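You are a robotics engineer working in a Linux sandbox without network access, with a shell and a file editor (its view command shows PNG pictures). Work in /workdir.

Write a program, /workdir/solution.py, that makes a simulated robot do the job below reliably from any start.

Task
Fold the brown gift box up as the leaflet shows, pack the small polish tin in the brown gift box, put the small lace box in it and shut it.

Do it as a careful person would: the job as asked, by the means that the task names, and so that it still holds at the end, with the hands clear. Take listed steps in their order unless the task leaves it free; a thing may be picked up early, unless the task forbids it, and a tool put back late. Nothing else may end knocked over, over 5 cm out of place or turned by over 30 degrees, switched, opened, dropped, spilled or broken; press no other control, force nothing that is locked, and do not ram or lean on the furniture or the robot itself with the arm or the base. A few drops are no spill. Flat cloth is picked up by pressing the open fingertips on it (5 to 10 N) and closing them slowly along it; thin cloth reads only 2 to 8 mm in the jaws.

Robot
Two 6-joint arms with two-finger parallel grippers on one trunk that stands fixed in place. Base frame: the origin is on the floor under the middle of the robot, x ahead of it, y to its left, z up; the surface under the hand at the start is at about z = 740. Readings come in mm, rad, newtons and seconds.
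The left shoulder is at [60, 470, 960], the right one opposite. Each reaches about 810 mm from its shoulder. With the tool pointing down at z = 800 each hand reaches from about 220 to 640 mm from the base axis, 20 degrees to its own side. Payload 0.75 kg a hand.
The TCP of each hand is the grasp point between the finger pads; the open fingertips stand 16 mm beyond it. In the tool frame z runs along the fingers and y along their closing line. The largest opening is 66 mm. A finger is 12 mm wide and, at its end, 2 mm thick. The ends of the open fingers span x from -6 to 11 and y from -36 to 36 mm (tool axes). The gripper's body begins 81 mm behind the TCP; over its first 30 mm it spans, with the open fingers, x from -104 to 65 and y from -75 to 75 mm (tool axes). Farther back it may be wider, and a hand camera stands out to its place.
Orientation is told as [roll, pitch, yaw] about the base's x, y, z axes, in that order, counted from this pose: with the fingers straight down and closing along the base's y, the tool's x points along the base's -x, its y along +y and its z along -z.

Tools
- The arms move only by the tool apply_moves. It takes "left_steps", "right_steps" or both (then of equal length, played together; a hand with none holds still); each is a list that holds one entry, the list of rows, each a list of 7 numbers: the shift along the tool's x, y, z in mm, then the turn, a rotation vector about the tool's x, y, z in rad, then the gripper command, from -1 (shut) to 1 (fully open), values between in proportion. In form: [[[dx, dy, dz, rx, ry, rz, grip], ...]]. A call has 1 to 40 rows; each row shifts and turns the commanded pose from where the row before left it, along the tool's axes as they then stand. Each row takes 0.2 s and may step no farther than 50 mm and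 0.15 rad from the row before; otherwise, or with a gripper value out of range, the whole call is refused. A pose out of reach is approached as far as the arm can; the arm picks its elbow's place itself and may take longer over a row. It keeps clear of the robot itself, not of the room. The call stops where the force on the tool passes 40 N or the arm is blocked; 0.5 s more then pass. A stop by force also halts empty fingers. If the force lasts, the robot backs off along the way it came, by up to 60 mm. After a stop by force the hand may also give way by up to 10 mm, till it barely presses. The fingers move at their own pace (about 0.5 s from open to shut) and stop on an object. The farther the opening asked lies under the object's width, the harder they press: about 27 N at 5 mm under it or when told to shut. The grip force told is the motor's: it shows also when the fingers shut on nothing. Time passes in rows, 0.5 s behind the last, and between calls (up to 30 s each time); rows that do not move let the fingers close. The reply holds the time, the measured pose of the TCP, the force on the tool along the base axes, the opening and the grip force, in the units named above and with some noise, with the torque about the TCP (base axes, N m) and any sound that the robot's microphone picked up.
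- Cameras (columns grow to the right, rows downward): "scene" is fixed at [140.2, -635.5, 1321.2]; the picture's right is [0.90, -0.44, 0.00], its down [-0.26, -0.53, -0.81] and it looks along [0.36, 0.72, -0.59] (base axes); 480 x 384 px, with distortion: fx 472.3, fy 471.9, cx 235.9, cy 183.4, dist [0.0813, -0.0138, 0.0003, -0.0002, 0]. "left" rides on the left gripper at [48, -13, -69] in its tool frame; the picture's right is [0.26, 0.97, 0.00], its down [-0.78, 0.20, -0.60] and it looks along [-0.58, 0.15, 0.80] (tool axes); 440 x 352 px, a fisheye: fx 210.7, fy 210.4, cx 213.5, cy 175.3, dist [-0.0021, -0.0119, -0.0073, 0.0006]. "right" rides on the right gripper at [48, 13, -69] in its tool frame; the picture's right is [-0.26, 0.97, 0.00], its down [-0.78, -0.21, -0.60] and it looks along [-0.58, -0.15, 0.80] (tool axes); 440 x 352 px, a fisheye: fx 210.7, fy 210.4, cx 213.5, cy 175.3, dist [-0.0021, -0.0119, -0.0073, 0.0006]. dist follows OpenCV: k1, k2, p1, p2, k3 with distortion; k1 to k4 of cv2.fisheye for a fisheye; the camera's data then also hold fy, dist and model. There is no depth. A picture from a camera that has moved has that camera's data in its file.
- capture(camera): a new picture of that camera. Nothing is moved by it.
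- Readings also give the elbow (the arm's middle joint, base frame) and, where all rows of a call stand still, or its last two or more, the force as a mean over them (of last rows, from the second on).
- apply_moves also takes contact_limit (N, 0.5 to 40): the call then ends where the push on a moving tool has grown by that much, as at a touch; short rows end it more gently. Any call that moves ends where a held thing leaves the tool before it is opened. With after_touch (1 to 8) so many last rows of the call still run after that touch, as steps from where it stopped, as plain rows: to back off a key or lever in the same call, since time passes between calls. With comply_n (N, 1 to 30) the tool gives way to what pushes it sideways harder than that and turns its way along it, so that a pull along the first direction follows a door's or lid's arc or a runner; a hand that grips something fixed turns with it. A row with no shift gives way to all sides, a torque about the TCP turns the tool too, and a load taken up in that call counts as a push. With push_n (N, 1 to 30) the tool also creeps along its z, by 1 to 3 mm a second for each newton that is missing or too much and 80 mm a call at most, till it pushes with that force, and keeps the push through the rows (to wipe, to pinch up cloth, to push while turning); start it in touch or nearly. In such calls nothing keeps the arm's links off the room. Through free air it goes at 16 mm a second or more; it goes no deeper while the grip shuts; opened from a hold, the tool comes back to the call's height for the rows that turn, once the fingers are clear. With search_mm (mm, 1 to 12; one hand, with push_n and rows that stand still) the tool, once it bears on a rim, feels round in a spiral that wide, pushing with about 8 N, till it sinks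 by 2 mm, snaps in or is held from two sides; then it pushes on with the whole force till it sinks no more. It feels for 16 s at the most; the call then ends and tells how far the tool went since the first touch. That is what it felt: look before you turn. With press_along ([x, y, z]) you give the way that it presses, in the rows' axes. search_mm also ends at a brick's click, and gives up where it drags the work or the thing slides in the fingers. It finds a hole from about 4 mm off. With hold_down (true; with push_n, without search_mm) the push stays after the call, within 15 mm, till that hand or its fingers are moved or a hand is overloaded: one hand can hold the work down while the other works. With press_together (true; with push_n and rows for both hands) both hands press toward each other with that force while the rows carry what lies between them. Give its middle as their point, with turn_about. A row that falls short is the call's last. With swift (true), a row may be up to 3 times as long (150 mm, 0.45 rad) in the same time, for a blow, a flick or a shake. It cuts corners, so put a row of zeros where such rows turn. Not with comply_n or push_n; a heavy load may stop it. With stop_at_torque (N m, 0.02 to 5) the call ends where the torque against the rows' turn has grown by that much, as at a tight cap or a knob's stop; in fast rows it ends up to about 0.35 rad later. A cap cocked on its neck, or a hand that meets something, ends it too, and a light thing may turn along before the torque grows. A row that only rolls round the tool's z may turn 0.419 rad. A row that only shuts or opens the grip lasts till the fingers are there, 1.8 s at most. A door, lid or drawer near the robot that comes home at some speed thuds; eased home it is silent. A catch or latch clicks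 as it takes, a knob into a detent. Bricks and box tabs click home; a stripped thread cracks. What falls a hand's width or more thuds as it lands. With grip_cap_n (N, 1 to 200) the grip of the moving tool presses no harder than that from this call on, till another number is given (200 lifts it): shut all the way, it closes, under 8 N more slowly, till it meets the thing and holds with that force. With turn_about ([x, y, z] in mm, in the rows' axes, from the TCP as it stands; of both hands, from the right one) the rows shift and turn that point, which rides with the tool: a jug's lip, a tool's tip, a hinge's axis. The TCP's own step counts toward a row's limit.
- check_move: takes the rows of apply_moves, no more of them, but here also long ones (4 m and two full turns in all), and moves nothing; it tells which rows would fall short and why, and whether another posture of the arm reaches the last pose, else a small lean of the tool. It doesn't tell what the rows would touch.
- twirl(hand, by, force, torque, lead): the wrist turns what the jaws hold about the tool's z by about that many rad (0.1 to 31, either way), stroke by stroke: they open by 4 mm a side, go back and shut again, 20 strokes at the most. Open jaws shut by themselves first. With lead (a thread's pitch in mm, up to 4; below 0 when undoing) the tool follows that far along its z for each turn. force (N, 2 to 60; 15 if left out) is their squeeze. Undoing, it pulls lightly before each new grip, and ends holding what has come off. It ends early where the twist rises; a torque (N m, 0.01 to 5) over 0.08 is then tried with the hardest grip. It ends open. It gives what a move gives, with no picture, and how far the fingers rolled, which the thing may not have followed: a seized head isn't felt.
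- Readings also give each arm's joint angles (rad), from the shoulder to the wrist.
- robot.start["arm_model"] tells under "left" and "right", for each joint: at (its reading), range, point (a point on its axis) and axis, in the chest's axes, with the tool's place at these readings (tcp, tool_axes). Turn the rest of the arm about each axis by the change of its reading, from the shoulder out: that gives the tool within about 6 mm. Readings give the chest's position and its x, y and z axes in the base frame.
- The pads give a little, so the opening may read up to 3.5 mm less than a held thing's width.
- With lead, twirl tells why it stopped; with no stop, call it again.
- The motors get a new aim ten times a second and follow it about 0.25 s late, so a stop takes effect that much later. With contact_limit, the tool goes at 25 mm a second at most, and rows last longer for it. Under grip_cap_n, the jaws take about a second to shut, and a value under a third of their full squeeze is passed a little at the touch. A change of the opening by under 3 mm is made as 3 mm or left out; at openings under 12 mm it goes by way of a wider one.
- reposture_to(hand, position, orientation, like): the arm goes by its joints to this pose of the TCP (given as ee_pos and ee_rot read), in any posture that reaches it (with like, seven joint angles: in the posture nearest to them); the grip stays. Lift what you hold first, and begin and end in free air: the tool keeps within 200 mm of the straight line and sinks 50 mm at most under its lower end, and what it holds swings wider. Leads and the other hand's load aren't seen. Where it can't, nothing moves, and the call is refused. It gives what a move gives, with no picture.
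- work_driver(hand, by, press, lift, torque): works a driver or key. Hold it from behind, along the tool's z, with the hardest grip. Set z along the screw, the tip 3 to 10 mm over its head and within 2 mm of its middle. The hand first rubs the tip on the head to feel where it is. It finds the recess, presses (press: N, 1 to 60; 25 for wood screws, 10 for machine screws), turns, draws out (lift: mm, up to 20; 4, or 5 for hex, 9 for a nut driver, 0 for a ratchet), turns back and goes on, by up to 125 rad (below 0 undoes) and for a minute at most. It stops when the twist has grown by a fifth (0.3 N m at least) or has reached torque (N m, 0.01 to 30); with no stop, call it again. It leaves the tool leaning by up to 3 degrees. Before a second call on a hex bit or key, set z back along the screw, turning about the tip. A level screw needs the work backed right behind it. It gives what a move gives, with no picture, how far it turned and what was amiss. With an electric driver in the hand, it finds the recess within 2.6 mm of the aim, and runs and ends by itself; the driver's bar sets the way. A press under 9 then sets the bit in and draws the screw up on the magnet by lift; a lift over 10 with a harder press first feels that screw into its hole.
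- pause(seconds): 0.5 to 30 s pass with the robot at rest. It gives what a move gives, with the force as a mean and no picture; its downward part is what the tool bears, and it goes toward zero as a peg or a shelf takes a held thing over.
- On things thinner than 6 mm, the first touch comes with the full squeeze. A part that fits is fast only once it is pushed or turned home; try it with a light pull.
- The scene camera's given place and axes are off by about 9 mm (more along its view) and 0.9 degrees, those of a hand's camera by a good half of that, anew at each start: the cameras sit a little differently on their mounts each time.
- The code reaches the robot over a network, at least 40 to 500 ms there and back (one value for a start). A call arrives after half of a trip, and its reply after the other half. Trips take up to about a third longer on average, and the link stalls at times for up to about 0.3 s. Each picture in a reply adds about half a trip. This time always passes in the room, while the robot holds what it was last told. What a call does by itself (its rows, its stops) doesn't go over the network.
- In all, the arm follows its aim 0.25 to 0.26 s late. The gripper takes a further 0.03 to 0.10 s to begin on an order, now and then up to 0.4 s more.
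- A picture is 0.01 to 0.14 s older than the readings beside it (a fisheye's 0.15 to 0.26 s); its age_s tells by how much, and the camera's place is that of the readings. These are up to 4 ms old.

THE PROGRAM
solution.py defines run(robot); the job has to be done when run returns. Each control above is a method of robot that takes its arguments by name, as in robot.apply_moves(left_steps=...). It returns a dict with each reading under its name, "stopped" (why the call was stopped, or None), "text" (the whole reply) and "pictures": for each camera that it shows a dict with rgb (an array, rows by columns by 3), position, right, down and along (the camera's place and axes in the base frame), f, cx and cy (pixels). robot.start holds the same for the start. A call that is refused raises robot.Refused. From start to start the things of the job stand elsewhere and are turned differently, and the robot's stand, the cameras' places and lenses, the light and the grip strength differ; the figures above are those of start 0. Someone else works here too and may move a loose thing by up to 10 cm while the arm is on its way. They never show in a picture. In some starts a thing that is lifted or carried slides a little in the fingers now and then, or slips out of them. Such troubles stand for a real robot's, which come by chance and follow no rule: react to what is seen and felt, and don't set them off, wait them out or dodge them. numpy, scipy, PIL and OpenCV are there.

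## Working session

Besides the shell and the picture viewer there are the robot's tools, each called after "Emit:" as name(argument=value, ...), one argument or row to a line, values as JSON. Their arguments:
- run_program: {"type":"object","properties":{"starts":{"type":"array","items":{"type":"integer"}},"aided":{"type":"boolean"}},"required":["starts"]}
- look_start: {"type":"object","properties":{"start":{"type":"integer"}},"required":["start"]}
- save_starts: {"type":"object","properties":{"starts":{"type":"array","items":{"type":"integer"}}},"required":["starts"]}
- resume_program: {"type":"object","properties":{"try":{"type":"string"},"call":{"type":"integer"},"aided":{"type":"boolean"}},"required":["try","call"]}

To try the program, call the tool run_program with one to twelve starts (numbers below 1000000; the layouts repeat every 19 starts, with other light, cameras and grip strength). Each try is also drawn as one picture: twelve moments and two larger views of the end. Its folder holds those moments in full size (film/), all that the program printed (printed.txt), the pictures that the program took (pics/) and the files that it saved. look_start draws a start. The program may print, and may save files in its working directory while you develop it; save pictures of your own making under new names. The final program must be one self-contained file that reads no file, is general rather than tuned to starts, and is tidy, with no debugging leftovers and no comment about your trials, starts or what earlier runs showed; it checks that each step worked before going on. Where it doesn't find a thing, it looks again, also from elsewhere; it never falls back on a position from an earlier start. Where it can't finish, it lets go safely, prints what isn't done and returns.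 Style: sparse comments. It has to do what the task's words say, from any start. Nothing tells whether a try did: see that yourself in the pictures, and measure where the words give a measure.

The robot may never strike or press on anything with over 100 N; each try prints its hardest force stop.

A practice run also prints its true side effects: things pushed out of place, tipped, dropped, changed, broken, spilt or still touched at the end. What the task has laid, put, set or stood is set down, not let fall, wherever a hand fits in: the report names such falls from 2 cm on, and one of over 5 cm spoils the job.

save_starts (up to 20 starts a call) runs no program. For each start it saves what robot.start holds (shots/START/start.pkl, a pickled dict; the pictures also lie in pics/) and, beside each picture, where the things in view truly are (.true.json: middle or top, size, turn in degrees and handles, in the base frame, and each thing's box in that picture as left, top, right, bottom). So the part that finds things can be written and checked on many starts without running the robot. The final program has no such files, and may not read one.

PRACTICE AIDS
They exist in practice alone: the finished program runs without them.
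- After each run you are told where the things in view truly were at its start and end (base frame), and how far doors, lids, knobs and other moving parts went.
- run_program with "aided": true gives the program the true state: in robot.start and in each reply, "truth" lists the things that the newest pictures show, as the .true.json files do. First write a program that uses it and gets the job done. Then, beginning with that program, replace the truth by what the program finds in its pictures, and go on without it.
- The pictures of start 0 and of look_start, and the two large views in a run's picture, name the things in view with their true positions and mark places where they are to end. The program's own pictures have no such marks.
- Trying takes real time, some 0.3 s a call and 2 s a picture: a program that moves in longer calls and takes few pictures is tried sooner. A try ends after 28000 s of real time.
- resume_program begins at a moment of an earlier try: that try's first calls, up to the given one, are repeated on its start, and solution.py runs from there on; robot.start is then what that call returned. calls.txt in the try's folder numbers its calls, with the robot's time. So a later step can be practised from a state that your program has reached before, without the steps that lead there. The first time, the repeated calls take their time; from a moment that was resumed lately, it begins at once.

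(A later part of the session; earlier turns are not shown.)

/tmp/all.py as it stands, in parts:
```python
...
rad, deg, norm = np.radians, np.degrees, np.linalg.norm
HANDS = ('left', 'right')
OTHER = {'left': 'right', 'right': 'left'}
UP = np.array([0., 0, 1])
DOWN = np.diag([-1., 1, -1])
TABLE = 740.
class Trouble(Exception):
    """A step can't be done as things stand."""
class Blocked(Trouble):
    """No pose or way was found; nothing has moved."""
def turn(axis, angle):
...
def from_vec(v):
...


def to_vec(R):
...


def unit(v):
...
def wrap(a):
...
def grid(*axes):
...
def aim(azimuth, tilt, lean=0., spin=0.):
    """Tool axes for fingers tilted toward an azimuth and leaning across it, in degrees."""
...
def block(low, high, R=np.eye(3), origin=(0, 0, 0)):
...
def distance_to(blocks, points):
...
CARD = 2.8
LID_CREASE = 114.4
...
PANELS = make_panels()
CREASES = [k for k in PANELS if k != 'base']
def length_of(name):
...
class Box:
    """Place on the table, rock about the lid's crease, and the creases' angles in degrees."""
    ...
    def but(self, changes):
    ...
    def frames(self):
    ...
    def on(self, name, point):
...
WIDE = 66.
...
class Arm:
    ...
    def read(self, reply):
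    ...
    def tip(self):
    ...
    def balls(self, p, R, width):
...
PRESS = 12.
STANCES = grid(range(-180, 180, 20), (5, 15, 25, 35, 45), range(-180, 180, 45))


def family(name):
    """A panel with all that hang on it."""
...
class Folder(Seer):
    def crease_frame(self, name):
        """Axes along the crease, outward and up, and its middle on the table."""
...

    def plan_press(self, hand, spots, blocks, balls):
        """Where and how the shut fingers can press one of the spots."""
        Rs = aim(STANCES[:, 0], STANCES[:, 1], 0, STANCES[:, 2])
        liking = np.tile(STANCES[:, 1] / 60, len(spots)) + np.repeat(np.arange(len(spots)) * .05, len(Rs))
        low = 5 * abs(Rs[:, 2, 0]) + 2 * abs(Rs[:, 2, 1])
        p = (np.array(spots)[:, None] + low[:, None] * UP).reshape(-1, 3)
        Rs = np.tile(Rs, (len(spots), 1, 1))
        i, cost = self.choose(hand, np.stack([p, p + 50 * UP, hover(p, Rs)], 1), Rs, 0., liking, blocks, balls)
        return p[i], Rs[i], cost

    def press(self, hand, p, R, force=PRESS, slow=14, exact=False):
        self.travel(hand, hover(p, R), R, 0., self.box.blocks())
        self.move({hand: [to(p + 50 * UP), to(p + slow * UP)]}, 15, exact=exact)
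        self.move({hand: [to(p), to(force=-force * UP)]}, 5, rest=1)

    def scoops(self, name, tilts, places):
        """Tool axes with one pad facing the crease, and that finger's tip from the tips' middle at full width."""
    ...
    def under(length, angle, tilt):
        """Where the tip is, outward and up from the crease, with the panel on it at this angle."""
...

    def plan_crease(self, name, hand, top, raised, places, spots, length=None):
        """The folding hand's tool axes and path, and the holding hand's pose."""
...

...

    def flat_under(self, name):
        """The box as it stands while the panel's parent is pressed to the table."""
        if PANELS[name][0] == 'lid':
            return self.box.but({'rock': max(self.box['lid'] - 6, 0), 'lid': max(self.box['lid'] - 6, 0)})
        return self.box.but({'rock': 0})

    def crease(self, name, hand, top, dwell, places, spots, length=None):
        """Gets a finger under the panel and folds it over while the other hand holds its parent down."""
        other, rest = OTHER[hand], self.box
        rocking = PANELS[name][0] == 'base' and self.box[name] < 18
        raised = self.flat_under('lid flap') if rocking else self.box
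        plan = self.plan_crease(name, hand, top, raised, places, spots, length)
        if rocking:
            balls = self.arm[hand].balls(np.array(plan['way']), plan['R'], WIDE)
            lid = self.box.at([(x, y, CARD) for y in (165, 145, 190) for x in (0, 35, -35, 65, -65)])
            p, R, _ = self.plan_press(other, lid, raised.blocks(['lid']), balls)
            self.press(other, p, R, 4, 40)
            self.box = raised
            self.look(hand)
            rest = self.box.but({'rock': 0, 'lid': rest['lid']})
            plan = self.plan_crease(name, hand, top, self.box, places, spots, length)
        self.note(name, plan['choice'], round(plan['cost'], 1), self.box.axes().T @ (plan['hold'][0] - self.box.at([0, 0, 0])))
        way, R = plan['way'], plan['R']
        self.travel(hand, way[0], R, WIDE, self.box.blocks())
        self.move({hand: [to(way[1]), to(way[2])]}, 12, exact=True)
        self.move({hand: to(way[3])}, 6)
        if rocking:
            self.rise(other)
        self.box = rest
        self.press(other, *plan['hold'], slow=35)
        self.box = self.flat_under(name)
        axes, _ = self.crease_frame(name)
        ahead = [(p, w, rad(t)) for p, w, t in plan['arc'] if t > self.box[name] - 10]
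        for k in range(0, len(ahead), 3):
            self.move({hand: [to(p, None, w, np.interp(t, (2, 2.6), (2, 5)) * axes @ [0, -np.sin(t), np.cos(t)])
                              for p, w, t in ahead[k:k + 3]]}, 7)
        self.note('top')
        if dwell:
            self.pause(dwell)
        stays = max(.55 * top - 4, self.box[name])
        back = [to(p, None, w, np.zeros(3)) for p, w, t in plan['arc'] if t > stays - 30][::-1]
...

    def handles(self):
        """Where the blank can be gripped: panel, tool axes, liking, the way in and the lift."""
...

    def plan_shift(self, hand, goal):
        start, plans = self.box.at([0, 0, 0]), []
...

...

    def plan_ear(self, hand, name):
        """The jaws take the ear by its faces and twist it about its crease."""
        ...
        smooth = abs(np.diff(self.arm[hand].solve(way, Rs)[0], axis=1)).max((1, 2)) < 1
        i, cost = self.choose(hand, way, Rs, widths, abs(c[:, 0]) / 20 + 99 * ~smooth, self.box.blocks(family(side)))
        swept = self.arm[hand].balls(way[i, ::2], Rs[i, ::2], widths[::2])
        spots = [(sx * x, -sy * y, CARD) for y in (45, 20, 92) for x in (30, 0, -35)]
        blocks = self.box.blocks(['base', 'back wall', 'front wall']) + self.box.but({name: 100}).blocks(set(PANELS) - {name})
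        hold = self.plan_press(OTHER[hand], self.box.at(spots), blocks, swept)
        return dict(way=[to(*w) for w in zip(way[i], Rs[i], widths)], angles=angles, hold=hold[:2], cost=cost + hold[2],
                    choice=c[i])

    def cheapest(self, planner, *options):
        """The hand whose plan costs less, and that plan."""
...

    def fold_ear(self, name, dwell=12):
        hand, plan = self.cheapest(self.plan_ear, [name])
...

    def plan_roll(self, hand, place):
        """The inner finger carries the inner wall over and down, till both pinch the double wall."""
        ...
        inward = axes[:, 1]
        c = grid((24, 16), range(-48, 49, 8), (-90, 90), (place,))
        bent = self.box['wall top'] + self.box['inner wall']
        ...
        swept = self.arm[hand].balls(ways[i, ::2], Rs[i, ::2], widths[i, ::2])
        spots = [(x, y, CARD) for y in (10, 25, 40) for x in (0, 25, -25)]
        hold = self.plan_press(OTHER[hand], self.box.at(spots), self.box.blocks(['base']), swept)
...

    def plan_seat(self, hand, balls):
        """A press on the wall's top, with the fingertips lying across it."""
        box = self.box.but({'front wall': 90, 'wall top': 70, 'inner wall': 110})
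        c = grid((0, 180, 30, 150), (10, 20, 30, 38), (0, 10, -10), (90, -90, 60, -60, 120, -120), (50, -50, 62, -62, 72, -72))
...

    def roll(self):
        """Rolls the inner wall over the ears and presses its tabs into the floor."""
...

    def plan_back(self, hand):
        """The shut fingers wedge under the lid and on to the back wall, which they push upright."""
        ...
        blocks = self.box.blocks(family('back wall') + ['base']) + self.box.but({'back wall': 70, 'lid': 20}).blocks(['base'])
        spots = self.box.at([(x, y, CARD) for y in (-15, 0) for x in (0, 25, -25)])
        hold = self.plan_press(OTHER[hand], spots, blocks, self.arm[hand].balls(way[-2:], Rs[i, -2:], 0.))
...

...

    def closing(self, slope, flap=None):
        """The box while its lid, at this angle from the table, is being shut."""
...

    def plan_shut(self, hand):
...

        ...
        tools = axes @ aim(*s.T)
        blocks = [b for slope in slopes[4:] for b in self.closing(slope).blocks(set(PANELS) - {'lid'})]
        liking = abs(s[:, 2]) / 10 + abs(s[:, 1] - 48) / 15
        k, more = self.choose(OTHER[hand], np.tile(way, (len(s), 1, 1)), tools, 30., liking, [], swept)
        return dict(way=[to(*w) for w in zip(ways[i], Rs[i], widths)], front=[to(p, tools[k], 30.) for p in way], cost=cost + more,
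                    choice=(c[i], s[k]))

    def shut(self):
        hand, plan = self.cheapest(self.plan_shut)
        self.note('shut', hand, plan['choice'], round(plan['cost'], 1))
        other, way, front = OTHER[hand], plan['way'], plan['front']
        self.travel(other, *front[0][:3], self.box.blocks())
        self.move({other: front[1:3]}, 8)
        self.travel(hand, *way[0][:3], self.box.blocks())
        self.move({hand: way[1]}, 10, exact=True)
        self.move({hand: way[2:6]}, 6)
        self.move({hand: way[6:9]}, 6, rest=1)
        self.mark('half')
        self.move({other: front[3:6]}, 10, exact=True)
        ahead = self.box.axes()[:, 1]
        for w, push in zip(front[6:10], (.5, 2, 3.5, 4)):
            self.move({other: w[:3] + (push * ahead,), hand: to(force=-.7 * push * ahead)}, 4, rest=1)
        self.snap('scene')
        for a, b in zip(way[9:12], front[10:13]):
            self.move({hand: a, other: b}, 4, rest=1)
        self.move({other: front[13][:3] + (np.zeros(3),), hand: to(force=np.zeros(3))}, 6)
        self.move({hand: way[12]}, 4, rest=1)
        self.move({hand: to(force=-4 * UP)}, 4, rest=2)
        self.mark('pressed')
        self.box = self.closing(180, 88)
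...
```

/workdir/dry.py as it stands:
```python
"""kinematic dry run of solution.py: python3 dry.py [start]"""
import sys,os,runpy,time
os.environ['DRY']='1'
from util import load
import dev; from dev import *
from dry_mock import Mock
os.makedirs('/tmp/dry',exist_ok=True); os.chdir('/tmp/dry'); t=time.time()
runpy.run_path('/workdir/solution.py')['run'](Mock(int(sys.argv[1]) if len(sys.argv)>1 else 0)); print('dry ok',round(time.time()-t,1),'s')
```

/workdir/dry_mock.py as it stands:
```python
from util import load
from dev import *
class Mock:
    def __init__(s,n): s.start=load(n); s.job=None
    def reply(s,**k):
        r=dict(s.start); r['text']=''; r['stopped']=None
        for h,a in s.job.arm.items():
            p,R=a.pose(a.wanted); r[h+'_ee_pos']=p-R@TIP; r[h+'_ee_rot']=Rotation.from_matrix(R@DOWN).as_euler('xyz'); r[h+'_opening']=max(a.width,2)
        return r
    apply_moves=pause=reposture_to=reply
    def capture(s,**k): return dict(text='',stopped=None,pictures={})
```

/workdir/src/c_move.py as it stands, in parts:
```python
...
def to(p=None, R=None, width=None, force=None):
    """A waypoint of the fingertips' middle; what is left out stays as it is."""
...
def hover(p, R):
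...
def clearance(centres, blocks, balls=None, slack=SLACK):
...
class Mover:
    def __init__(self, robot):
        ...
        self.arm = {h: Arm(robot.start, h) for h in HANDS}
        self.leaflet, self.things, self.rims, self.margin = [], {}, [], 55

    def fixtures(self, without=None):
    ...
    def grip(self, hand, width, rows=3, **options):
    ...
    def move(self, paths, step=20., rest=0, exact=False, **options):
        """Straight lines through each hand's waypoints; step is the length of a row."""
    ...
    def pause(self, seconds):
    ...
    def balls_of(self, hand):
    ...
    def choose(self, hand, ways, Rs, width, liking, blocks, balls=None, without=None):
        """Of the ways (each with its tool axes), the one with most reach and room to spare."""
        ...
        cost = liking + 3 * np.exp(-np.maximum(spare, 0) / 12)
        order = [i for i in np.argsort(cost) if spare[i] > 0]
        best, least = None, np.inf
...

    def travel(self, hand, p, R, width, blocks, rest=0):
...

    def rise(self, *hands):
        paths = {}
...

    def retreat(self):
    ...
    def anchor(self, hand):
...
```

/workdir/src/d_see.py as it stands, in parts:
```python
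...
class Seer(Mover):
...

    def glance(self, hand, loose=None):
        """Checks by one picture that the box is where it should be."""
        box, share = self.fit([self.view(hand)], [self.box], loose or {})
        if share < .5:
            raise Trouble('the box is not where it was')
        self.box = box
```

View /workdir/start0/pics/000_scene.png

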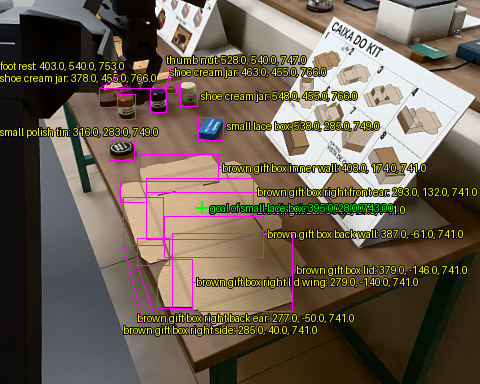

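```bash
cd /workdir && cat > /tmp/edit1.py <<'EOF'
import re
s=open('src/e_fold.py').read()
def cut(s,a,b):
    i=s.index(a); j=s.index(b,i); return s[:i]+s[j:]
def rep(a,b,new):
    global s
    i=s.index(a); j=s.index(b,i) if b else len(s); s=s[:i]+new+s[j:]
s=cut(s,"    def rise(self","    def plan_press")
s=cut(s,"    def cheapest(self","    def fold_ear")
rep("    def plan_press","    def press(",'''    def plan_press(self, hand, spots, blocks, balls):
        """Where and how the shut fingers can press the card at one of the spots, given on the flat blank."""
        spots = self.box.at([(x, y, CARD) for x, y in spots])
        spots = spots[inside(self.rims, spots) > 8]
        Rs = aim(STANCES[:, 0], STANCES[:, 1], 0, STANCES[:, 2])
        liking = np.tile(STANCES[:, 1] / 60, len(spots)) + np.repeat(np.arange(len(spots)) * .05, len(Rs))
        low = 5 * abs(Rs[:, 2, 0]) + 2 * abs(Rs[:, 2, 1])
        p = (spots[:, None] + low[:, None] * UP).reshape(-1, 3)
        Rs = np.tile(Rs, (len(spots), 1, 1))
        i, cost = self.choose(hand, np.stack([p, p + 50 * UP, hover(p, Rs)], 1), Rs, 0., liking, blocks, balls)
        return p[i], Rs[i], cost

''')
rep("    def plan_crease","    def handles",'''    def flat_under(self, name):
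        """The box as it stands while the panel's parent is pressed to the table."""
        if PANELS[name][0] == 'lid':
            return self.box.but({'rock': max(self.box['lid'] - 6, 0), 'lid': max(self.box['lid'] - 6, 0)})
        return self.box.but({'rock': 0})

    def plan_crease(self, hand, name, top, dwell):
        """The folding hand's tool axes and path, and the holding hand's poses."""
        parent, at, local, _ = PANELS[name]
        rocking = parent == 'base' and self.box[name] < 18 and self.box['rock'] < 3
        raised, flat = self.flat_under('lid flap') if rocking else self.box, self.flat_under(name)
        length = 101 if name == 'front wall' else length_of(name)
        axes, origin = self.crease_frame(name)
        places = (0, -30, 30, -50 * np.sign(local[1, 0])) if 'side' in name else (0, -15, 10) if 'wing' in name else (0, -25, 25)
        c, Rs, finger = self.scoops(name, (30, 36, 42, 48), places)
        drop = 5 * abs(Rs[:, 2, 0])

        def middle(out, up, width=WIDE):
            return origin + np.stack([c[:, 4], out + 0 * drop, up + drop], -1) @ axes.T - finger * width / 2

        edge = raised.on(name, at + np.c_[c[:, 4], c[:, 4] * 0 + length, c[:, 4] * 0] @ local.T)
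        edge = (edge - origin) @ axes
        gap = -finger[:, 2] * WIDE
        entry = np.maximum(edge[:, 2] - np.minimum(gap * .6, 20), 2)
        inward = (edge[:, 2] - entry - 3) * np.tan(rad(c[:, 1] + 5))
        outside = middle(edge[:, 1] + 14, entry)
        way = np.stack([hover(outside, Rs), outside + 50 * UP, outside, middle(edge[:, 1] - inward, entry)], 1)
        angles = np.linspace(25, top, int(top / 10))
        widths = np.interp(angles, (70, 130), (WIDE, 24))
        arc = np.stack([middle(*self.under(length, t, c[:, 1]), w) for t, w in zip(angles, widths)], 1)
        liking = ((c[:, 1] - 44) / 9) ** 2 + abs(c[:, 2]) / 60 + np.maximum(0, 22 - edge[:, 2]) / 6 + 9 * (gap < 19)
        blocks = flat.blocks(family(name)) + raised.blocks(family(name) + ['base', parent])
        i, cost = self.choose(hand, np.concatenate([way, arc[:, ::-3]], 1), Rs, np.r_[[WIDE] * 4, widths[::-3]], liking, blocks)

        swept = self.arm[hand].balls(arc[i, ::-2], Rs[i], widths[::-2])
        blocks = flat.blocks([parent]) + [b for t in (60, 100, 140, top) if t <= top
                                          for b in flat.but({name: t}).blocks(set(PANELS) - set(family(name)))]
        spots = LID_SPOTS if parent == 'lid' else [(at + local @ (a, -d, 0))[:2] for d in (47, 67, 87, 107) for a in (0, 30, -30, 52, -52)]
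        *hold, more = self.plan_press(OTHER[hand], spots, blocks, swept)
        rocker = None
        if rocking:
            spots = [(x, y) for y in (165, 145, 190) for x in (0, 35, -35, 65, -65)]
            rocker = self.plan_press(OTHER[hand], spots, raised.blocks(['lid']), self.arm[hand].balls(way[i], Rs[i], WIDE))[:2]
        return dict(name=name, top=top, dwell=dwell, R=Rs[i], way=way[i], arc=list(zip(arc[i], widths, angles)),
                    hold=hold, rocker=rocker, cost=cost + more)

    def crease(self, hand, plan):
        """Gets a finger under the panel and folds it over while the other hand holds its parent down."""
        other, name, rocker, lid = OTHER[hand], plan['name'], plan['rocker'], self.box['lid']
        if rocker:
            # Pressing the raised lid flat tips the base up, which lets the finger in.
            self.press(other, *rocker, 4, 40)
            self.box = self.flat_under('lid flap')
            self.glance(hand, {'rock': (0, 24), 'lid': (0, 24)})
            if self.box['rock'] < 4:
                raise Trouble('the base does not tip up')
            plan = self.plan_crease(hand, name, plan['top'], plan['dwell'])
        way = plan['way']
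        self.travel(hand, way[0], plan['R'], WIDE, self.box.blocks())
        self.move({hand: [to(way[1]), to(way[2])]}, 12, exact=True)
        self.move({hand: to(way[3])}, 6)
        if rocker:
            self.rise(other)
            self.box = self.box.but({'rock': 0, 'lid': lid})
        self.press(other, *plan['hold'], slow=35)
        self.note('held')  # dev
        axes, _ = self.crease_frame(name)
        ahead = [(p, w, rad(t)) for p, w, t in plan['arc'] if t > self.box[name] - 10]
        for k in range(0, len(ahead), 3):
            self.move({hand: [to(p, None, w, np.interp(t, (2, 2.6), (2, 5)) * axes @ [0, -np.sin(t), np.cos(t)])
                              for p, w, t in ahead[k:k + 3]]}, 7)
        self.note('top')  # dev
        if plan['dwell']:
            self.pause(plan['dwell'])
        stays = max(.55 * plan['top'] - 4, self.box[name])
        back = [to(p, None, w, np.zeros(3)) for p, w, t in plan['arc'] if t > stays - 30][::-1]
        self.move({hand: back + [to(back[-1][0] + 6 * axes[:, 1])]}, 9)
        self.rise(hand)
        self.rise(other)

    def plan_lift(self, hand):
        """One pad bears on the far edge of the lid's flap and carries it up by friction."""
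        axes, origin = self.crease_frame('lid')
        c, Rs, finger = self.scoops('lid', (12, 18), (0, 25, -25, 45, -45))
        drop = 5 * abs(Rs[:, 2, 0])
        reach = length_of('lid') + length_of('lid flap')

        def middle(radius, t):
            at = np.stack([c[:, 4], radius * np.cos(t) + 0 * drop, radius * np.sin(t) + drop], -1)
            return origin + at @ axes.T - finger * WIDE / 2

        angles = rad(np.r_[self.box['lid'] * (self.box['lid'] > 3) + np.array([0, 5]), 20, 30, 40, 48, 55])
        outside = middle(reach + 9, angles[0])
        ways = np.stack([hover(outside, Rs), outside + 15 * UP, outside] + [middle(reach - .5, t) for t in angles]
                        + [middle(reach + 30, angles[-1])], 1)
        liking = abs(c[:, 1] - 12) / 60 + abs(c[:, 2]) / 15 + abs(c[:, 4]) / 100
        i, cost = self.choose(hand, ways, Rs, WIDE, liking, [])
        blocks = self.box.but({'lid': 60}).blocks(['back wall', 'base'])
        swept = self.arm[hand].balls(ways[i, 2:], Rs[i], WIDE)
        *hold, more = self.plan_press(OTHER[hand], [(x, 88) for x in (0, 30, -30, 60, -60)], blocks, swept)
        pushes = [-5 * axes @ [0, np.cos(t), np.sin(t)] for t in angles]
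        return dict(R=Rs[i], way=ways[i], pushes=pushes, hold=hold, cost=cost + more)

    def lift_lid(self, hand, plan):
        """Bends the lid's crease till it keeps an angle: that makes the lid a handle and a lever."""
        way, pushes = plan['way'], plan['pushes']
        self.press(OTHER[hand], *plan['hold'], 10)
        self.travel(hand, way[0], plan['R'], WIDE, self.box.blocks())
        self.move({hand: to(way[1])}, exact=True)
        self.move({hand: to(way[2])}, 5)
        self.move({hand: to(way[3], force=pushes[0] - UP)}, 3, rest=1)
        self.move({hand: [to(p, force=push) for p, push in zip(way[4:], pushes[1:])]}, 7)
        self.note('top')  # dev
        self.move({hand: [to(force=np.zeros(3)), to(way[-1])]}, 10)
        self.rise(OTHER[hand])

''')
rep("    def plan_shift","    def plan_ear",'''    def plan_shift(self, hand, route):
        """A grip and a way that slide the box through these places."""
        start, plans = self.box.at([0, 0, 0]), []
        for name, Rs, liking, way, lift in self.handles():
            stages = [(self.box, p) for p in way] + [(box, way[-1] + lift) for box in route] + [(route[-1], p) for p in way[::-1]]
            spins = [box.axes() @ self.box.axes().T for box, _ in stages]
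            ways = np.stack([(p - start) @ S.T + box.at([0, 0, 0]) for (box, p), S in zip(stages, spins)], 1)
            Rs = np.stack([S @ Rs for S in spins], 1)
            own = self.box.blocks(family(name) + ['base'] if name == 'lid' else [name, 'wall top', 'inner wall'])
            liking = liking + np.where(clearance(self.arm[hand].balls(way[-1], Rs[:, 0], 36.), own) > 0, 0, np.inf)
            with contextlib.suppress(Blocked):
                i, cost = self.choose(hand, ways, Rs, 36., liking, [])
                widths = [40] * 3 + [0] * (len(route) + 1) + [36] * 2
                plans.append(dict(way=[to(*w) for w in zip(ways[i], Rs[i], widths)], cost=cost))
        if not plans:
            raise Blocked('nowhere to grip the box')
        return min(plans, key=lambda plan: plan['cost'])

    def shift(self, hand, plan):
        """Takes a raised panel by its faces and slides the box to a new place."""
        way = plan['way']
        self.travel(hand, *way[0][:3], self.box.blocks())
        self.move({hand: way[1:3]}, 10)
        self.move({hand: [to(width=0), way[3]]}, 5, rest=3)
        self.move({hand: way[4:-2] + [to(width=36)]}, 6, rest=1)
        self.move({hand: way[-2:]}, 8)

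''')
s=s.replace('''        spots = [(sx * x, -sy * y, CARD) for y in (45, 20, 92) for x in (30, 0, -35)]''','''        spots = [(sx * x, -sy * y) for y in (45, 20, 92) for x in (30, 0, -35)]''')
rep("        hold = self.plan_press(OTHER[hand], self.box.at(spots), blocks, swept)\n        return dict(way=[to(*w) for w in zip(way[i]","    def plan_roll",'''        *hold, more = self.plan_press(OTHER[hand], spots, blocks, swept)
        return dict(way=[to(*w) for w in zip(way[i], Rs[i], widths)], angles=angles, hold=hold, cost=cost + more)

    def fold_ear(self, hand, plan):
        way = plan['way']
        self.press(OTHER[hand], *plan['hold'], force=8)
        self.travel(hand, *way[0][:3], self.box.blocks())
        self.move({hand: way[1:3]}, 10)
        self.grip(hand, 0)
        self.move({hand: way[3:]}, 10)
        self.note('top')  # dev
        self.pause(12)
        back = [w for w, t in zip(way[2:], plan['angles']) if t > 84][::-1]
        self.move({hand: back + [to(width=24)]}, 10, rest=2)
        self.rise(hand)
        self.rise(OTHER[hand])

''')
s=s.replace("99 * ~smooth","np.where(smooth, 0, np.inf)")
s=s.replace("def plan_roll(self, hand, place):","def plan_roll(self, hand):").replace("(-90, 90), (place,))","(-90, 90), (40, -40, 0))")
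rep("        spots = [(x, y, CARD) for y in (10, 25, 40)","    def plan_seat",'''        spots = [(x, y) for y in (10, 25, 40) for x in (0, 25, -25)]
        *hold, more = self.plan_press(OTHER[hand], spots, self.box.blocks(['base']), swept)
        more += self.plan_seat(OTHER[hand], swept[-1])[2]
        return dict(way=[to(*w) for w in zip(ways[i], Rs[i], widths[i])], hold=hold, cost=cost + more)

''')
s=s.replace("def plan_roll(self, hand):","def plan_roll(self, hand, place):").replace("(-90, 90), (40, -40, 0))","(-90, 90), (place,))")
rep("    def roll(self)","    def plan_back",'''    def roll(self, hand, plan):
        """Rolls the inner wall over the ears and presses its tabs into the floor."""
        other, arm, way = OTHER[hand], self.arm[hand], plan['way']
        self.press(other, *plan['hold'], force=15)
        self.travel(hand, *way[0][:3], self.box.blocks())
        self.move({hand: way[1]}, 12, exact=True)
        self.move({hand: way[2:-9]}, 6)
        self.note('up')  # dev
        self.move({hand: way[-9:-6]}, 5)
        self.note('over')  # dev
        self.move({hand: [w for w in way[-6:] for _ in range(2)]}, 3)
        self.grip(hand, 0, 5)
        self.note('pinched', arm.opening)  # dev
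        p, R = arm.goal()
        for rocked in (4, 8, 12, 16):
            if arm.opening > 11:
                self.move({hand: to(p, from_vec(self.box.axes()[:, 0] * rad(rocked)) @ R)}, 2, rest=1)
        self.move({hand: to(p, from_vec(self.box.axes()[:, 0] * rad(4)) @ R)}, 3)
        self.note('level', arm.opening)  # dev
        if not 4 < arm.opening < 12:
            raise Trouble('the double wall is not between the fingers')
        self.rise(other)
        p, R = arm.tip()
        inward = R[:, 1] * np.sign(R[:, 1] @ self.box.axes()[:, 1])
        centre = p + inward * 63.3 - self.box.axes()[:, 0] * (self.box.axes()[:, 0] @ (p - self.box.at([0, 0, 0])))
        self.box = self.box.but({'x': centre[0], 'y': centre[1], 'yaw': deg(np.arctan2(-inward[0], inward[1])) % 360, **ROLLED})
        self.press(other, *self.plan_seat(other, self.balls_of(hand))[:2], 12, exact=True)
        self.grip(hand, 0, 5, grip_cap_n=3)
        self.move({other: to(force=-23 * UP)}, 5, rest=3)
        self.grip(hand, 30, 4, grip_cap_n=200)
        self.note('seated')  # dev
        self.rise(other)
        self.home(other)
        self.rise(hand)

''')
s=s.replace("box = self.box.but({'front wall': 90, 'wall top': 70, 'inner wall': 110})","box = self.box.but({**ROLLED, 'wall top': 70, 'inner wall': 110})")
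rep("        spots = self.box.at([(x, y, CARD) for y in (-15, 0)","    def closing",'''        spots = [(x, y) for y in (-15, 0) for x in (0, 25, -25)]
        *hold, more = self.plan_press(OTHER[hand], spots, blocks, self.arm[hand].balls(way[-2:], Rs[i, -2:], 0.))
        way = [to(p, R, None, -push * self.box.axes()[:, 1]) for p, R, (*_, push) in zip(way, Rs[i], stages)]
        return dict(way=way, hold=hold, cost=cost + more)

    def raise_back(self, hand, plan):
        way = plan['way']
        self.press(OTHER[hand], *plan['hold'], force=18)
        self.travel(hand, *way[0][:2], 0., self.box.blocks())
        self.move({hand: way[1]}, 12, exact=True)
        for waypoint in way[2:]:
            self.move({hand: waypoint}, 6)
        self.note('top')  # dev
        self.pause(8)
        self.move({hand: [way[-3], way[-4][:3] + (np.zeros(3),), way[-6]]}, 6)
        self.rise(OTHER[hand])

''')
rep("        blocks = [b for slope in slopes[4:]",None,'''        liking = abs(s[:, 2]) / 10 + abs(s[:, 1] - 48) / 15
        k, more = self.choose(OTHER[hand], np.tile(way, (len(s), 1, 1)), tools, 30., liking, [], swept)
        return dict(way=[to(*w) for w in zip(ways[i], Rs[i], widths)], front=[to(p, tools[k], 30.) for p in way], cost=cost + more)

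    def shut(self, hand, plan):
        other, way, front = OTHER[hand], plan['way'], plan['front']
        self.travel(other, *front[0][:3], self.box.blocks())
        self.move({other: front[1:3]}, 8)
        self.travel(hand, *way[0][:3], self.box.blocks())
        self.move({hand: way[1]}, 10, exact=True)
        self.move({hand: way[2:6]}, 6)
        self.move({hand: way[6:9]}, 6, rest=1)
        self.note('half')  # dev
        self.move({other: front[3:6]}, 10, exact=True)
        ahead = self.box.axes()[:, 1]
        for waypoint, push in zip(front[6:10], (.5, 2, 3, 3.5)):
            self.move({other: waypoint[:3] + (push * ahead,), hand: to(force=-.7 * push * ahead)}, 4, rest=1)
        self.note('tucked')  # dev
        for a, b in zip(way[9:12], front[10:13]):
            self.move({hand: a, other: b}, 4, rest=1)
            self.note('down')  # dev
        self.move({other: front[13][:3] + (np.zeros(3),), hand: to(force=np.zeros(3))}, 6)
        self.move({hand: way[12]}, 4, rest=1)
        self.move({hand: to(force=-4 * UP)}, 4, rest=2)
        self.note('pressed')  # dev
        self.rise(hand)
''')
s=s.replace('''STANCES = grid(range(-180, 180, 20), (5, 15, 25, 35, 45), range(-180, 180, 45))
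''','''STANCES = grid(range(-180, 180, 20), (5, 15, 25, 35, 45), range(-180, 180, 45))
LID_SPOTS = [(x, y) for x in (0, 30, -30, 50, -50) for y in (150, 180, 130)]
ROLLED = {'front wall': 90, 'wall top': 90, 'inner wall': 90}
''')
open('src/e_fold.py','w').write(s)
EOF
python3 /tmp/edit1.py && cat > src/f_pack.py <<'EOF'


# The width that the jaws take, their squeeze, and the distance of its place from the box's middle.
WARES = {'tin': (54, 12, -40), 'lace box': (42, 6, 36)}
GRIP_HEIGHT, CARRY_HEIGHT = 5, 70


class Packer(Folder):
    def packed(self, name):
        """Whether the thing lies on the box's floor, clear of where the lid's wings and flap go."""
        place, S = self.things[name]
        rim = SHAPES[name][0] @ S.T
        local = (place + np.r_[rim, -rim] - self.box.at([0, 8, 0])) @ self.box.axes()
        return (abs(local[:, :2]) < (77, 48)).all()

    def plan_pack(self, hand, name):
        """The jaws come from above and close along the box's short side."""
        place, S = self.things[name]
        width, _, x = WARES[name]
        taken = [self.box.axes()[:, 0] @ (self.things[k][0] - self.box.at([0, 0, 0])) for k in self.things if k != name and self.packed(k)]
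        c = grid(range(0, 360, 20 if name == 'tin' else 180), (0, 180), (0, -8, 8), (-np.sign(taken[0]),) if taken else (1, -1))
        grips, drops = S @ aim(c[:, 0], c[:, 2]), self.box.axes() @ aim(c[:, 1], c[:, 2])
        start = np.tile(place + GRIP_HEIGHT * UP, (len(c), 1))
        end = self.box.at(np.c_[c[:, 3] * abs(x), 0 * c[:, 3] + 3, 0 * c[:, 3] + CARD + GRIP_HEIGHT])
        high = [p * [1, 1, 0] + (TABLE + CARRY_HEIGHT) * UP for p in (start, end)]
        ways = np.stack([start + 90 * UP, start, *high, end, end + 110 * UP], 1)
        Rs = np.stack([grips] * 3 + [drops] * 3, 1)
        twist = abs(np.diff(self.arm[hand].solve(ways, Rs)[0][:, 2:4, 5]))[:, 0]
        liking = abs(c[:, 2]) / 4 + np.where(twist < 2.6, twist / 2, np.inf) + (c[:, 3] * x < 0) * .3
        blocks = self.box.blocks(['base'])
        i, cost = self.choose(hand, ways, Rs, [WIDE] * 2 + [width + 6] * 4, liking, blocks, without=name)
        return dict(name=name, way=list(zip(ways[i], Rs[i])), cost=cost)

    def spot(self, hand, name, near, reach):
        """Where one picture from close above shows the thing."""
        place, S, (score,) = find_thing([self.view(hand)], name, near, reach, self.box.blocks(['base']), self.rims)
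        self.note('spot', name, place, round(score, 2))  # dev
        if score < .45:
            raise Trouble(f'the {name} is not where it was')
        self.things[name] = self.grounded(place), S

    def grounded(self, place):
        local = (place - self.box.at([0, 0, 0])) @ self.box.axes()
        return np.r_[place[:2], TABLE + CARD * (abs(local[:2]) < (86, 66)).all()]

    def pack(self, hand, plan):
        name, arm = plan['name'], self.arm[hand]
        width, squeeze, _ = WARES[name]
        for _ in range(4):
            place = self.things[name][0]
            self.travel(hand, *plan['way'][0], WIDE, self.box.blocks(), rest=2)
            self.spot(hand, name, place, 119)
            plan = self.plan_pack(hand, name)
            if norm(self.things[name][0] - place) < 15 and norm(to_vec(plan['way'][0][1].T @ arm.goal()[1])) < .5:
                break
        else:
            raise Trouble(f'the {name} does not stay put')
        _, (start, R), up, over, (end, _), out = plan['way']
        self.move({hand: to(start + 28 * UP, R)}, 12, exact=True)
        self.move({hand: to(start)}, 4, rest=1)
        self.grip(hand, 0, 8, grip_cap_n=squeeze)
        self.note('gripped', arm.opening)  # dev
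        if not width - 5 < arm.opening < width + 2:
            raise Trouble(f'the {name} is not in the jaws')
        del self.things[name]
        self.move({hand: [to(*up), to(*over)]}, 10, rest=2, exact=True)
        self.glance(hand, lenient=True)
        self.things[name] = self.grounded(end), R @ DOWN
        self.move({hand: to(end + 10 * UP)}, 6)
        self.move({hand: to(end - UP)}, 2, rest=2)
        self.note('set down', arm.opening)  # dev
        self.grip(hand, width + 8, 4, grip_cap_n=200)
        self.move({hand: [to(end + 50 * UP), to(*out, WIDE)]}, 8, rest=2)
        self.spot(hand, name, self.things[name][0], 35)
EOF
cat > src/g_job.py <<'EOF'


# Places (x, y, yaw) of the box where the two arms have most room for each stage.
FOR_SIDES, FOR_FRONT, FOR_FLAP, FOR_LID = (425, -20, 135), (420, 20, 197), (400, 90, 195), (415, 60, 145)


class Job(Packer):
    def room_for(self, box):
        """How far the box, standing there, keeps from other things and its weight from the table's edges."""
        if inside(self.rims, box.at([0, 0, 0])) < 70 or inside(self.rims, box.at([0, LID_CREASE, 0])) < 20:
            return -np.inf
        Rs, ts = stacked(box)
        points = np.einsum('nij,nj->ni', Rs[OWNER[::3]], SPOT[::3]) + ts[OWNER[::3]]
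        return distance_to([b for b in self.fixtures() if distance_to([box.blocks()[0]], b[1]) > 25], points).min()

    def routes(self, goal):
        """The ways to slide the box to the goal that touch nothing, turning it early, evenly or late."""
        start, t = self.box, np.linspace(0, 1, 6)
        swing, least = deg(wrap(rad(goal['yaw'] - start['yaw']))), min(10, self.room_for(start) - 2)
        for along, about in ((t, t), (t * (2 - t), t * t), (t * t, t * (2 - t))):
            route = [start.but({'x': start['x'] + a * (goal['x'] - start['x']), 'y': start['y'] + a * (goal['y'] - start['y']),
                                'yaw': start['yaw'] + b * swing}) for a, b in zip(along, about)]
            if all(self.room_for(box) >= least for box in route[1:]):
                yield route

    def plan_at(self, box, planner, options):
        here, self.box = self.box, box
        try:
            return self.cheapest(planner, *options)
        finally:
            self.box = here

    def bring(self, place, planner, options, anew):
        """Slides the box to as near the place as lets the step be planned, unless it is there already."""
        def off(x, y, yaw):
            return norm([x - place[0], y - place[1], 2.5 * deg(wrap(rad(yaw - place[2])))])

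        here = off(self.box['x'], self.box['y'], self.box['yaw'])
        goals = sorted(place + grid(range(-20, 81, 10), range(-90, 61, 15), range(-24, 25, 6)), key=lambda goal: off(*goal))
        tried = []
        for goal in goals:
            if here < off(*goal) + (25 if anew else 60):
                here = np.inf
                with contextlib.suppress(Blocked):
                    return self.cheapest(planner, *options)
            box = self.box.but(dict(zip(('x', 'y', 'yaw'), goal)))
            if self.room_for(box) < 14 or any(norm((goal - t) * (1, 1, 2.5)) < 20 for t in tried):
                continue
            tried.append(goal)
            with contextlib.suppress(Blocked):
                self.plan_at(box, planner, options)
                hand, plan = self.cheapest(self.plan_shift, list(itertools.islice(self.routes(box), 1)))
                self.note('shift', hand, goal, round(plan['cost'], 1))  # dev
                self.act(self.shift, hand, plan, {k: box[k] for k in ('x', 'y', 'yaw')})
                return self.cheapest(planner, *options)
            if len(tried) > 25:
                break
        raise Blocked('there is no place on the table where the arms could do it')

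    def act(self, action, hand, plan, after):
        """Does an action and looks at the outcome; after holds what it ought to change."""
        before = self.box
        try:
            action(hand, plan)
        except Trouble as why:
            print(f'{action.__name__}: {why}')
            self.note('TROUBLE', why)  # dev
            self.retreat()
        self.box = self.box.but({**{k: before[k] for k in ('rock', *CREASES)}, **after})
        self.home(hand, OTHER[hand])
        self.look({k: (-70 if 'ear' in k else 0, 130) for k in after if k in CREASES}, [before])

    def step(self, what, done, planner, action, after, place=None, options=()):
        self.mark(what)  # dev
        for attempt in range(4):
            if done(self.box):
                return
            if place:
                hand, plan = self.bring(place, planner, options, place != self.place)
                self.place = place
            else:
                hand, plan = self.cheapest(planner, *options)
            self.note(what, hand, round(plan['cost'], 1))  # dev
            self.act(action, hand, plan, after)
        if not done(self.box):
            raise Trouble(f'{what} did not work')

    def fold(self, name, place, top, dwell, least, after):
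        self.step(f'folding the {name}', lambda box: box[name] > least, lambda hand: self.plan_crease(hand, name, top, dwell),
                  self.crease, after, place)

    def plan(self):
        def ear(name, place):
            side = PANELS[name][0]
            self.step(f'folding the {name}', lambda box: box[name] > 78, self.plan_ear, self.fold_ear,
                      {name: 90, side: self.box[side]}, place, [[name]])

        def side(which):
            self.fold(which + ' side', FOR_SIDES, 165, 28, 84, {which + ' side': 91, which + ' front ear': -25, which + ' back ear': -25})

        def wing(which, place):
            self.fold(which + ' lid wing', place, 160, 8, 89, {which + ' lid wing': 98})

        yield lambda: self.step('raising the lid', lambda box: box['lid'] > 12, self.plan_lift, self.lift_lid, {'lid': 16})
        yield lambda: side('left')
        yield lambda: side('right')
        yield lambda: ear('right front ear', FOR_SIDES)
        yield lambda: ear('left back ear', FOR_SIDES)
        yield lambda: ear('left front ear', FOR_FRONT)
        yield lambda: ear('right back ear', FOR_FRONT)
        yield lambda: self.fold('front wall', FOR_FRONT, 92, 2, 33, {'front wall': 44, 'wall top': 8, 'inner wall': 3})
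        yield lambda: self.step('rolling the inner wall over', lambda box: box['front wall'] > 80 and box['wall top'] + box['inner wall'] > 165,
                                self.plan_roll, self.roll, ROLLED, FOR_FRONT, [(40, -40, 0)])
        yield lambda: wing('right', FOR_FLAP)
        yield lambda: self.fold('lid flap', FOR_FLAP, 104, 0, 30, {'lid flap': 48})
        yield lambda: wing('left', FOR_LID)
        yield lambda: self.step('raising the back wall', lambda box: box['back wall'] > 35, self.plan_back, self.raise_back,
                                {'back wall': 46, 'lid': 23}, FOR_LID)
        yield lambda: self.stow('tin')
        yield lambda: self.stow('lace box')
        yield lambda: self.step('shutting the box', lambda box: box['back wall'] + box['lid'] > 174, self.plan_shut, self.shut,
                                {'back wall': 89, 'lid': 92, 'lid flap': 86}, FOR_LID)

    def stow(self, name):
        self.mark(name)  # dev
        for attempt in range(5):
            near = self.things[name][0]
            hand, plan = self.cheapest(self.plan_pack, [name])
            self.note(name, hand, round(plan['cost'], 1))  # dev
            self.act(self.pack, hand, plan, {})
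            if name in self.things and self.packed(name):
                return
            self.locate(name, near)
        raise Trouble(f'packing the {name} did not work')
EOF
python3 - <<'EOF'
s=open('/workdir/src/d_see.py').read()
s=s.replace('''    def glance(self, hand, loose=None):
        """Checks by one picture that the box is where it should be."""
        box, share = self.fit([self.view(hand)], [self.box], loose or {})
        if share < .5:
            raise Trouble('the box is not where it was')
        self.box = box''','''    def glance(self, hand, loose=None, lenient=False):
        """Checks by one picture that the box is where it should be."""
        box, share = self.fit([self.view(hand)], [self.box], loose or {})
        if lenient:
            return
        if share < .5:
            raise Trouble('the box is not where it was')
        self.box = box''')
open('/workdir/src/d_see.py','w').write(s)
s=open('/workdir/src/c_move.py').read()
s=s.replace("order = [i for i in np.argsort(cost) if spare[i] > 0]","order = [i for i in np.argsort(cost) if spare[i] > 0 and cost[i] < np.inf]")
s=s.replace("self.leaflet, self.things, self.rims, self.margin = [], {}, [], 55","self.leaflet, self.things, self.rims, self.margin, self.place = [], {}, [], 55, None")
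open('/workdir/src/c_move.py','w').write(s)
EOF
cat > dev.py <<'EOF'
"""harness: logging against truth, checkpoints"""
import sys,glob,pickle,os,time,traceback
from scipy.optimize import least_squares
SRC=''.join(open(f).read() for f in sorted(glob.glob('/workdir/src/*.py')))
open('/tmp/all.py','w').write(SRC); exec(compile(SRC,'/tmp/all.py','exec'))
np.set_printoptions(precision=1,suppress=True,linewidth=200)
DRY=bool(os.environ.get('DRY'))
def from_truth(t,box):
    t={x['name'][15:] or 'base':x for x in t if x['name'].startswith('brown gift box') and 'inside' not in x['name']}
    box=box.but({k:x['now'] for k,x in t.items() if 'now' in x})
    if 'base' in t: box=box.but({'x':t['base']['centre'][0],'y':t['base']['centre'][1],'yaw':t['base']['yaw']%360})
    keys=['x','y','yaw','z','rock','roll']+[k for k in CREASES if k not in t]; v0=np.array([box[k] for k in keys],float)
    def res(v):
        F=box.but(dict(zip(keys,v))).frames(); r=[(v-v0)[3:]*.003]
        for k,x in t.items():
            if k=='base': r.append(F[k][1]-x['centre'])
            else:
                R,o=F[PANELS[k][0]]; a=R@PANELS[k][2][:,0]; d=x['pivot']-(R@PANELS[k][1]+o); r.append(d if 'ear' in k else d-a*(a@d))
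        return np.concatenate(r)
    s=least_squares(res,v0,loss='soft_l1',max_nfev=15); x=s.x.copy(); x[3:]=(x[3:]+150)%360-150; return box.but(dict(zip(keys,x)))
def short(k): return ''.join(w[0] for w in k.split()) if ' ' in k else k
def show(box,old=None): return ' '.join(f'{short(k)}={v:.0f}' for k,v in box.v.items() if abs(v-(old[k] if old else 0))>(2 if old else 1.4))
def diff(a,b,t=3.5): return 'd(%.0f %.0f %.1f) '%(a['x']-b['x'],a['y']-b['y'],(a['yaw']-b['yaw']+180)%360-180)+' '.join(f'{short(k)}:{a[k]:.0f}/{b[k]:.0f}' for k in list(a.v)[3:] if abs(a[k]-b[k])>t)
class Spy:
    def __init__(s,robot,n): s.r=robot; s.n=n; s.start=robot.start; s.last=robot.start; s.Refused=getattr(robot,'Refused',Exception); s.sounds=[]; s.truth=[]
    def __getattr__(s,k):
        def f(**kw):
            r=getattr(s.r,k)(**kw); s.n+=1; s.last=r
            s.truth=(s.truth if k=='capture' else [])+list(r.get('truth') or [])
            s.sounds+=[l[:90] for l in r['text'].split('\n') if any(w in l for w in('sound','click','thud','heard','out of reach'))]
            return r
        return f
Top=[c for c in list(globals().values()) if isinstance(c,type) and issubclass(c,Mover)][-1]
class Dev(Top):
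    shown=None; verbose=False
    def note(s,*a,box=None):
        o=[]; ref=box or s.box
        for h,arm in s.arm.items():
            e=arm.tip()[0]-arm.goal()[0]
            if norm(e)>3.5 and ref and not box: o.append(h[0].upper()+'e'+str((ref.axes().T@e).round().astype(int)))
        t=s.robot.truth
        now=from_truth(t,ref) if ref and any('gift' in x['name'] for x in t) else None
        txt=''
        if now is not None: txt=show(now,s.shown); s.shown=now
        if box: txt=f'#{len(SHOTS)-1} '+(diff(box,now)+' | '+txt if now else show(box))
        if a[0] in('spot','locate'):
            for x in t[::-1]:
                if a[1] in x['name'] and 'goal' not in x['name']: txt=f"#{len(SHOTS)-1} true {np.array(x['centre'])} yaw {x.get('yaw')}"; break
        print(s.robot.n,*a,*o,'|',txt,*s.robot.sounds,file=LOG,flush=True); s.robot.sounds=[]
    def send(s,rows,**k):
        r=Top.send(s,rows,**k)
        if s.verbose and not DRY:
            f=[x.name for x in traceback.extract_stack()[-4:-1]]
            s.note(' ',[x for x in f if x not in('move',)][-1],*[h[0].upper()+str((s.box.axes().T@(s.arm[h].tip()[0]-s.box.at([0,0,0]))).round().astype(int))+'w%.0f'%s.arm[h].opening for h in rows])
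        if DRY:
            for h in rows:
                c=clearance(s.balls_of(h),s.fixtures()[:4],s.balls_of(OTHER[h]))
                if c<0: print(s.robot.n,'TIGHT',h,round(float(c)),round(float(clearance(s.balls_of(h),s.fixtures()[:4]))))
        return r
    def snap(s,c):
        if DRY: return
        r=s.robot.capture(camera=c); SHOTS.append(dict(cam=c,pic=r['pictures'][c],q={h:a.q.copy() for h,a in s.arm.items()},w={h:a.opening for h,a in s.arm.items()},truth=r.get('truth'),prior=s.box and s.box.v,n=s.robot.n,errors=dict(s.errors)))
        with open('shots.pkl','ab') as f: pickle.dump(SHOTS[-1],f)
        return r
    def view(s,c,picture=None):
        if picture is None: picture=s.robot.start['pictures'][c] if DRY else s.snap(c)['pictures'][c]
        return Top.view(s,c,picture)
    def mark(s,name):
        d={k:v for k,v in s.__dict__.items() if k!='robot'}
        MARKS[name]=pickle.dumps((d,s.robot.n)); pickle.dump(MARKS,open('marks.pkl','wb')); print(f'== {name} call {s.robot.n} t={s.robot.last.get("time_s",0):.0f} cpu={time.process_time():.0f}',file=LOG,flush=True)
class DryDev(Dev):
    def get_bearings(s):
        from util import truth
        T=truth(s.robot.r.n); b=T['brown gift box']; s.box=Box(*b['centre'][:2],b['yaw']%360); s.margin=13
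        for k,n in(('tin','small polish tin'),('lace box','small lace box')): s.things[k]=np.r_[T[n]['centre'][:2],TABLE],turn(2,rad(T[n].get('yaw') or 0))
        turned=s.box['y']<-150; near,S=np.array([730,-6,740.]),turn(2,rad(-97))
        s.rims=[(np.array([-1.,0,0]),-(308 if s.robot.r.n%19 in(1,11) else 258)),(np.array([0,-1.,0]),272)]
        if turned: near,S,s.rims=np.array([550,-515,740.]),turn(2,rad(-142)),[(unit([-1,1,0]),-428/2**.5)]
        s.leaflet=[block((-212,-98,0),(212,98,12),S,near),block((-212,0,0),(212,98,180),S,near),block((-212,0,0),(212,40,300),S@turn(0,-rad(27)),near-98*S[:,1])]
        for h in HANDS: s.anchor(h)
        s.home(*HANDS)
    def look(s,*a,**k): pass
    glance=spot=locate=look
SHOTS=[];MARKS={};LOG=None
def rundir(n,start=None): return sorted(glob.glob(f'/workdir/runs/{n:03d}_start{"*" if start is None else start}'))[0]
def log(*a): print(*a,file=LOG,flush=True)
def job(robot,run=None,mark=None,start=None):
    global LOG; LOG=sys.stdout if DRY else open('log.txt','w'); C=DryDev if DRY else Dev
    if run is None:
        j=C(Spy(robot,0))
        if not DRY: pickle.dump(robot.start,open('start.pkl','wb'))
    else:
        d,n=pickle.loads(pickle.load(open(rundir(run,start)+'/marks.pkl','rb'))[mark]); j=C.__new__(C); j.__dict__.update(d); j.robot=Spy(robot,n)
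    if DRY: robot.job=j
    return j
def guarded(f):
    def run(robot):
        try: f(robot)
        except Exception: traceback.print_exc(limit=-4,file=LOG); LOG.flush()
    return run
EOF
sed -i 's/s.start=load(n); s.job=None/s.start=load(n); s.job=None; s.n=n/; s/r\[h+._opening.\]=max(a.width,2)/r[h+"_opening"]=a.width if a.width>0 else {"roll":9,"pack":53 if "tin" in s.job.things and not s.job.packed("tin") else 41}.get(next((f.name for f in traceback.extract_stack() if f.name in("roll","pack")),0),2)/' dry_mock.py
cat > solution.py <<'EOF'
import sys; sys.path.insert(0,'/workdir')
from dev import *
@guarded
def run(robot):
    j=job(robot); j.get_bearings(); log('leaflet',j.leaflet[0][1] if j.leaflet else None,'rims',j.rims)
    for step in j.plan(): step()
    j.mark('end'); j.snap('scene'); j.note('end')
EOF
python3 dry.py 0
```

```text
leaflet [730.  -6. 746.] rims [(array([-1.,  0.,  0.]), -258), (array([ 0., -1.,  0.]), 272)]
== raising the lid call 4 t=0 cpu=1
4 raising the lid right 0.7 | 
12 top | 
== folding the left side call 16 t=0 cpu=1
16 shift right [435. -20. 135.] 2.3 | 
23 folding the left side right 2.0 | 
33 held | 
39 top | 
== folding the right side call 45 t=0 cpu=4
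45 folding the right side left 1.7 | 
55 held | 
61 top | 
== folding the right front ear call 67 t=0 cpu=11
67 folding the right front ear left 1.1 | 
74 top | 
== folding the left back ear call 80 t=0 cpu=13
80 folding the left back ear right 1.1 | 
87 top | 
== folding the left front ear call 93 t=0 cpu=14
93 shift left [420.  20. 197.] 0.1 | 
100 folding the left front ear left 1.1 | 
107 top | 
== folding the right back ear call 113 t=0 cpu=15
113 folding the right back ear right 1.0 | 
120 top | 
== folding the front wall call 126 t=0 cpu=17
126 folding the front wall left 1.2 | 
136 held | 
139 top | 
== rolling the inner wall over call 145 t=0 cpu=19
145 rolling the inner wall over left 2.7 | 
151 up | 
152 over | 
154 pinched 9 | 
155 level 9 | 
163 seated | 
== folding the right lid wing call 168 t=0 cpu=23
168 shift left [400.  90. 195.] 0.0 | 
175 folding the right lid wing right 1.3 | 
181 held | 
187 top | 
== folding the lid flap call 193 t=0 cpu=28
193 folding the lid flap right 1.1 | 
199 held | 
203 top | 
== folding the left lid wing call 208 t=0 cpu=29
208 shift left [415.  60. 145.] 0.0 | 
215 folding the left lid wing right 0.8 | 
221 held | 
227 top | 
== raising the back wall call 233 t=0 cpu=30
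233 raising the back wall right 1.5 | 
247 top | 
== tin call 252 t=0 cpu=30
252 tin left 1.6 | 
256 gripped 53 | 
259 set down 41 | 
== lace box call 263 t=0 cpu=31
263 lace box left 2.4 | 
267 gripped 41 | 
270 set down 41 | 
== shutting the box call 274 t=0 cpu=31
274 shutting the box right 2.5 | 
280 half | 
285 tucked | 
286 down | 
287 down | 
288 down | 
291 pressed | 
== end call 294 t=0 cpu=31
294 end | 
dry ok 16.7 s
```

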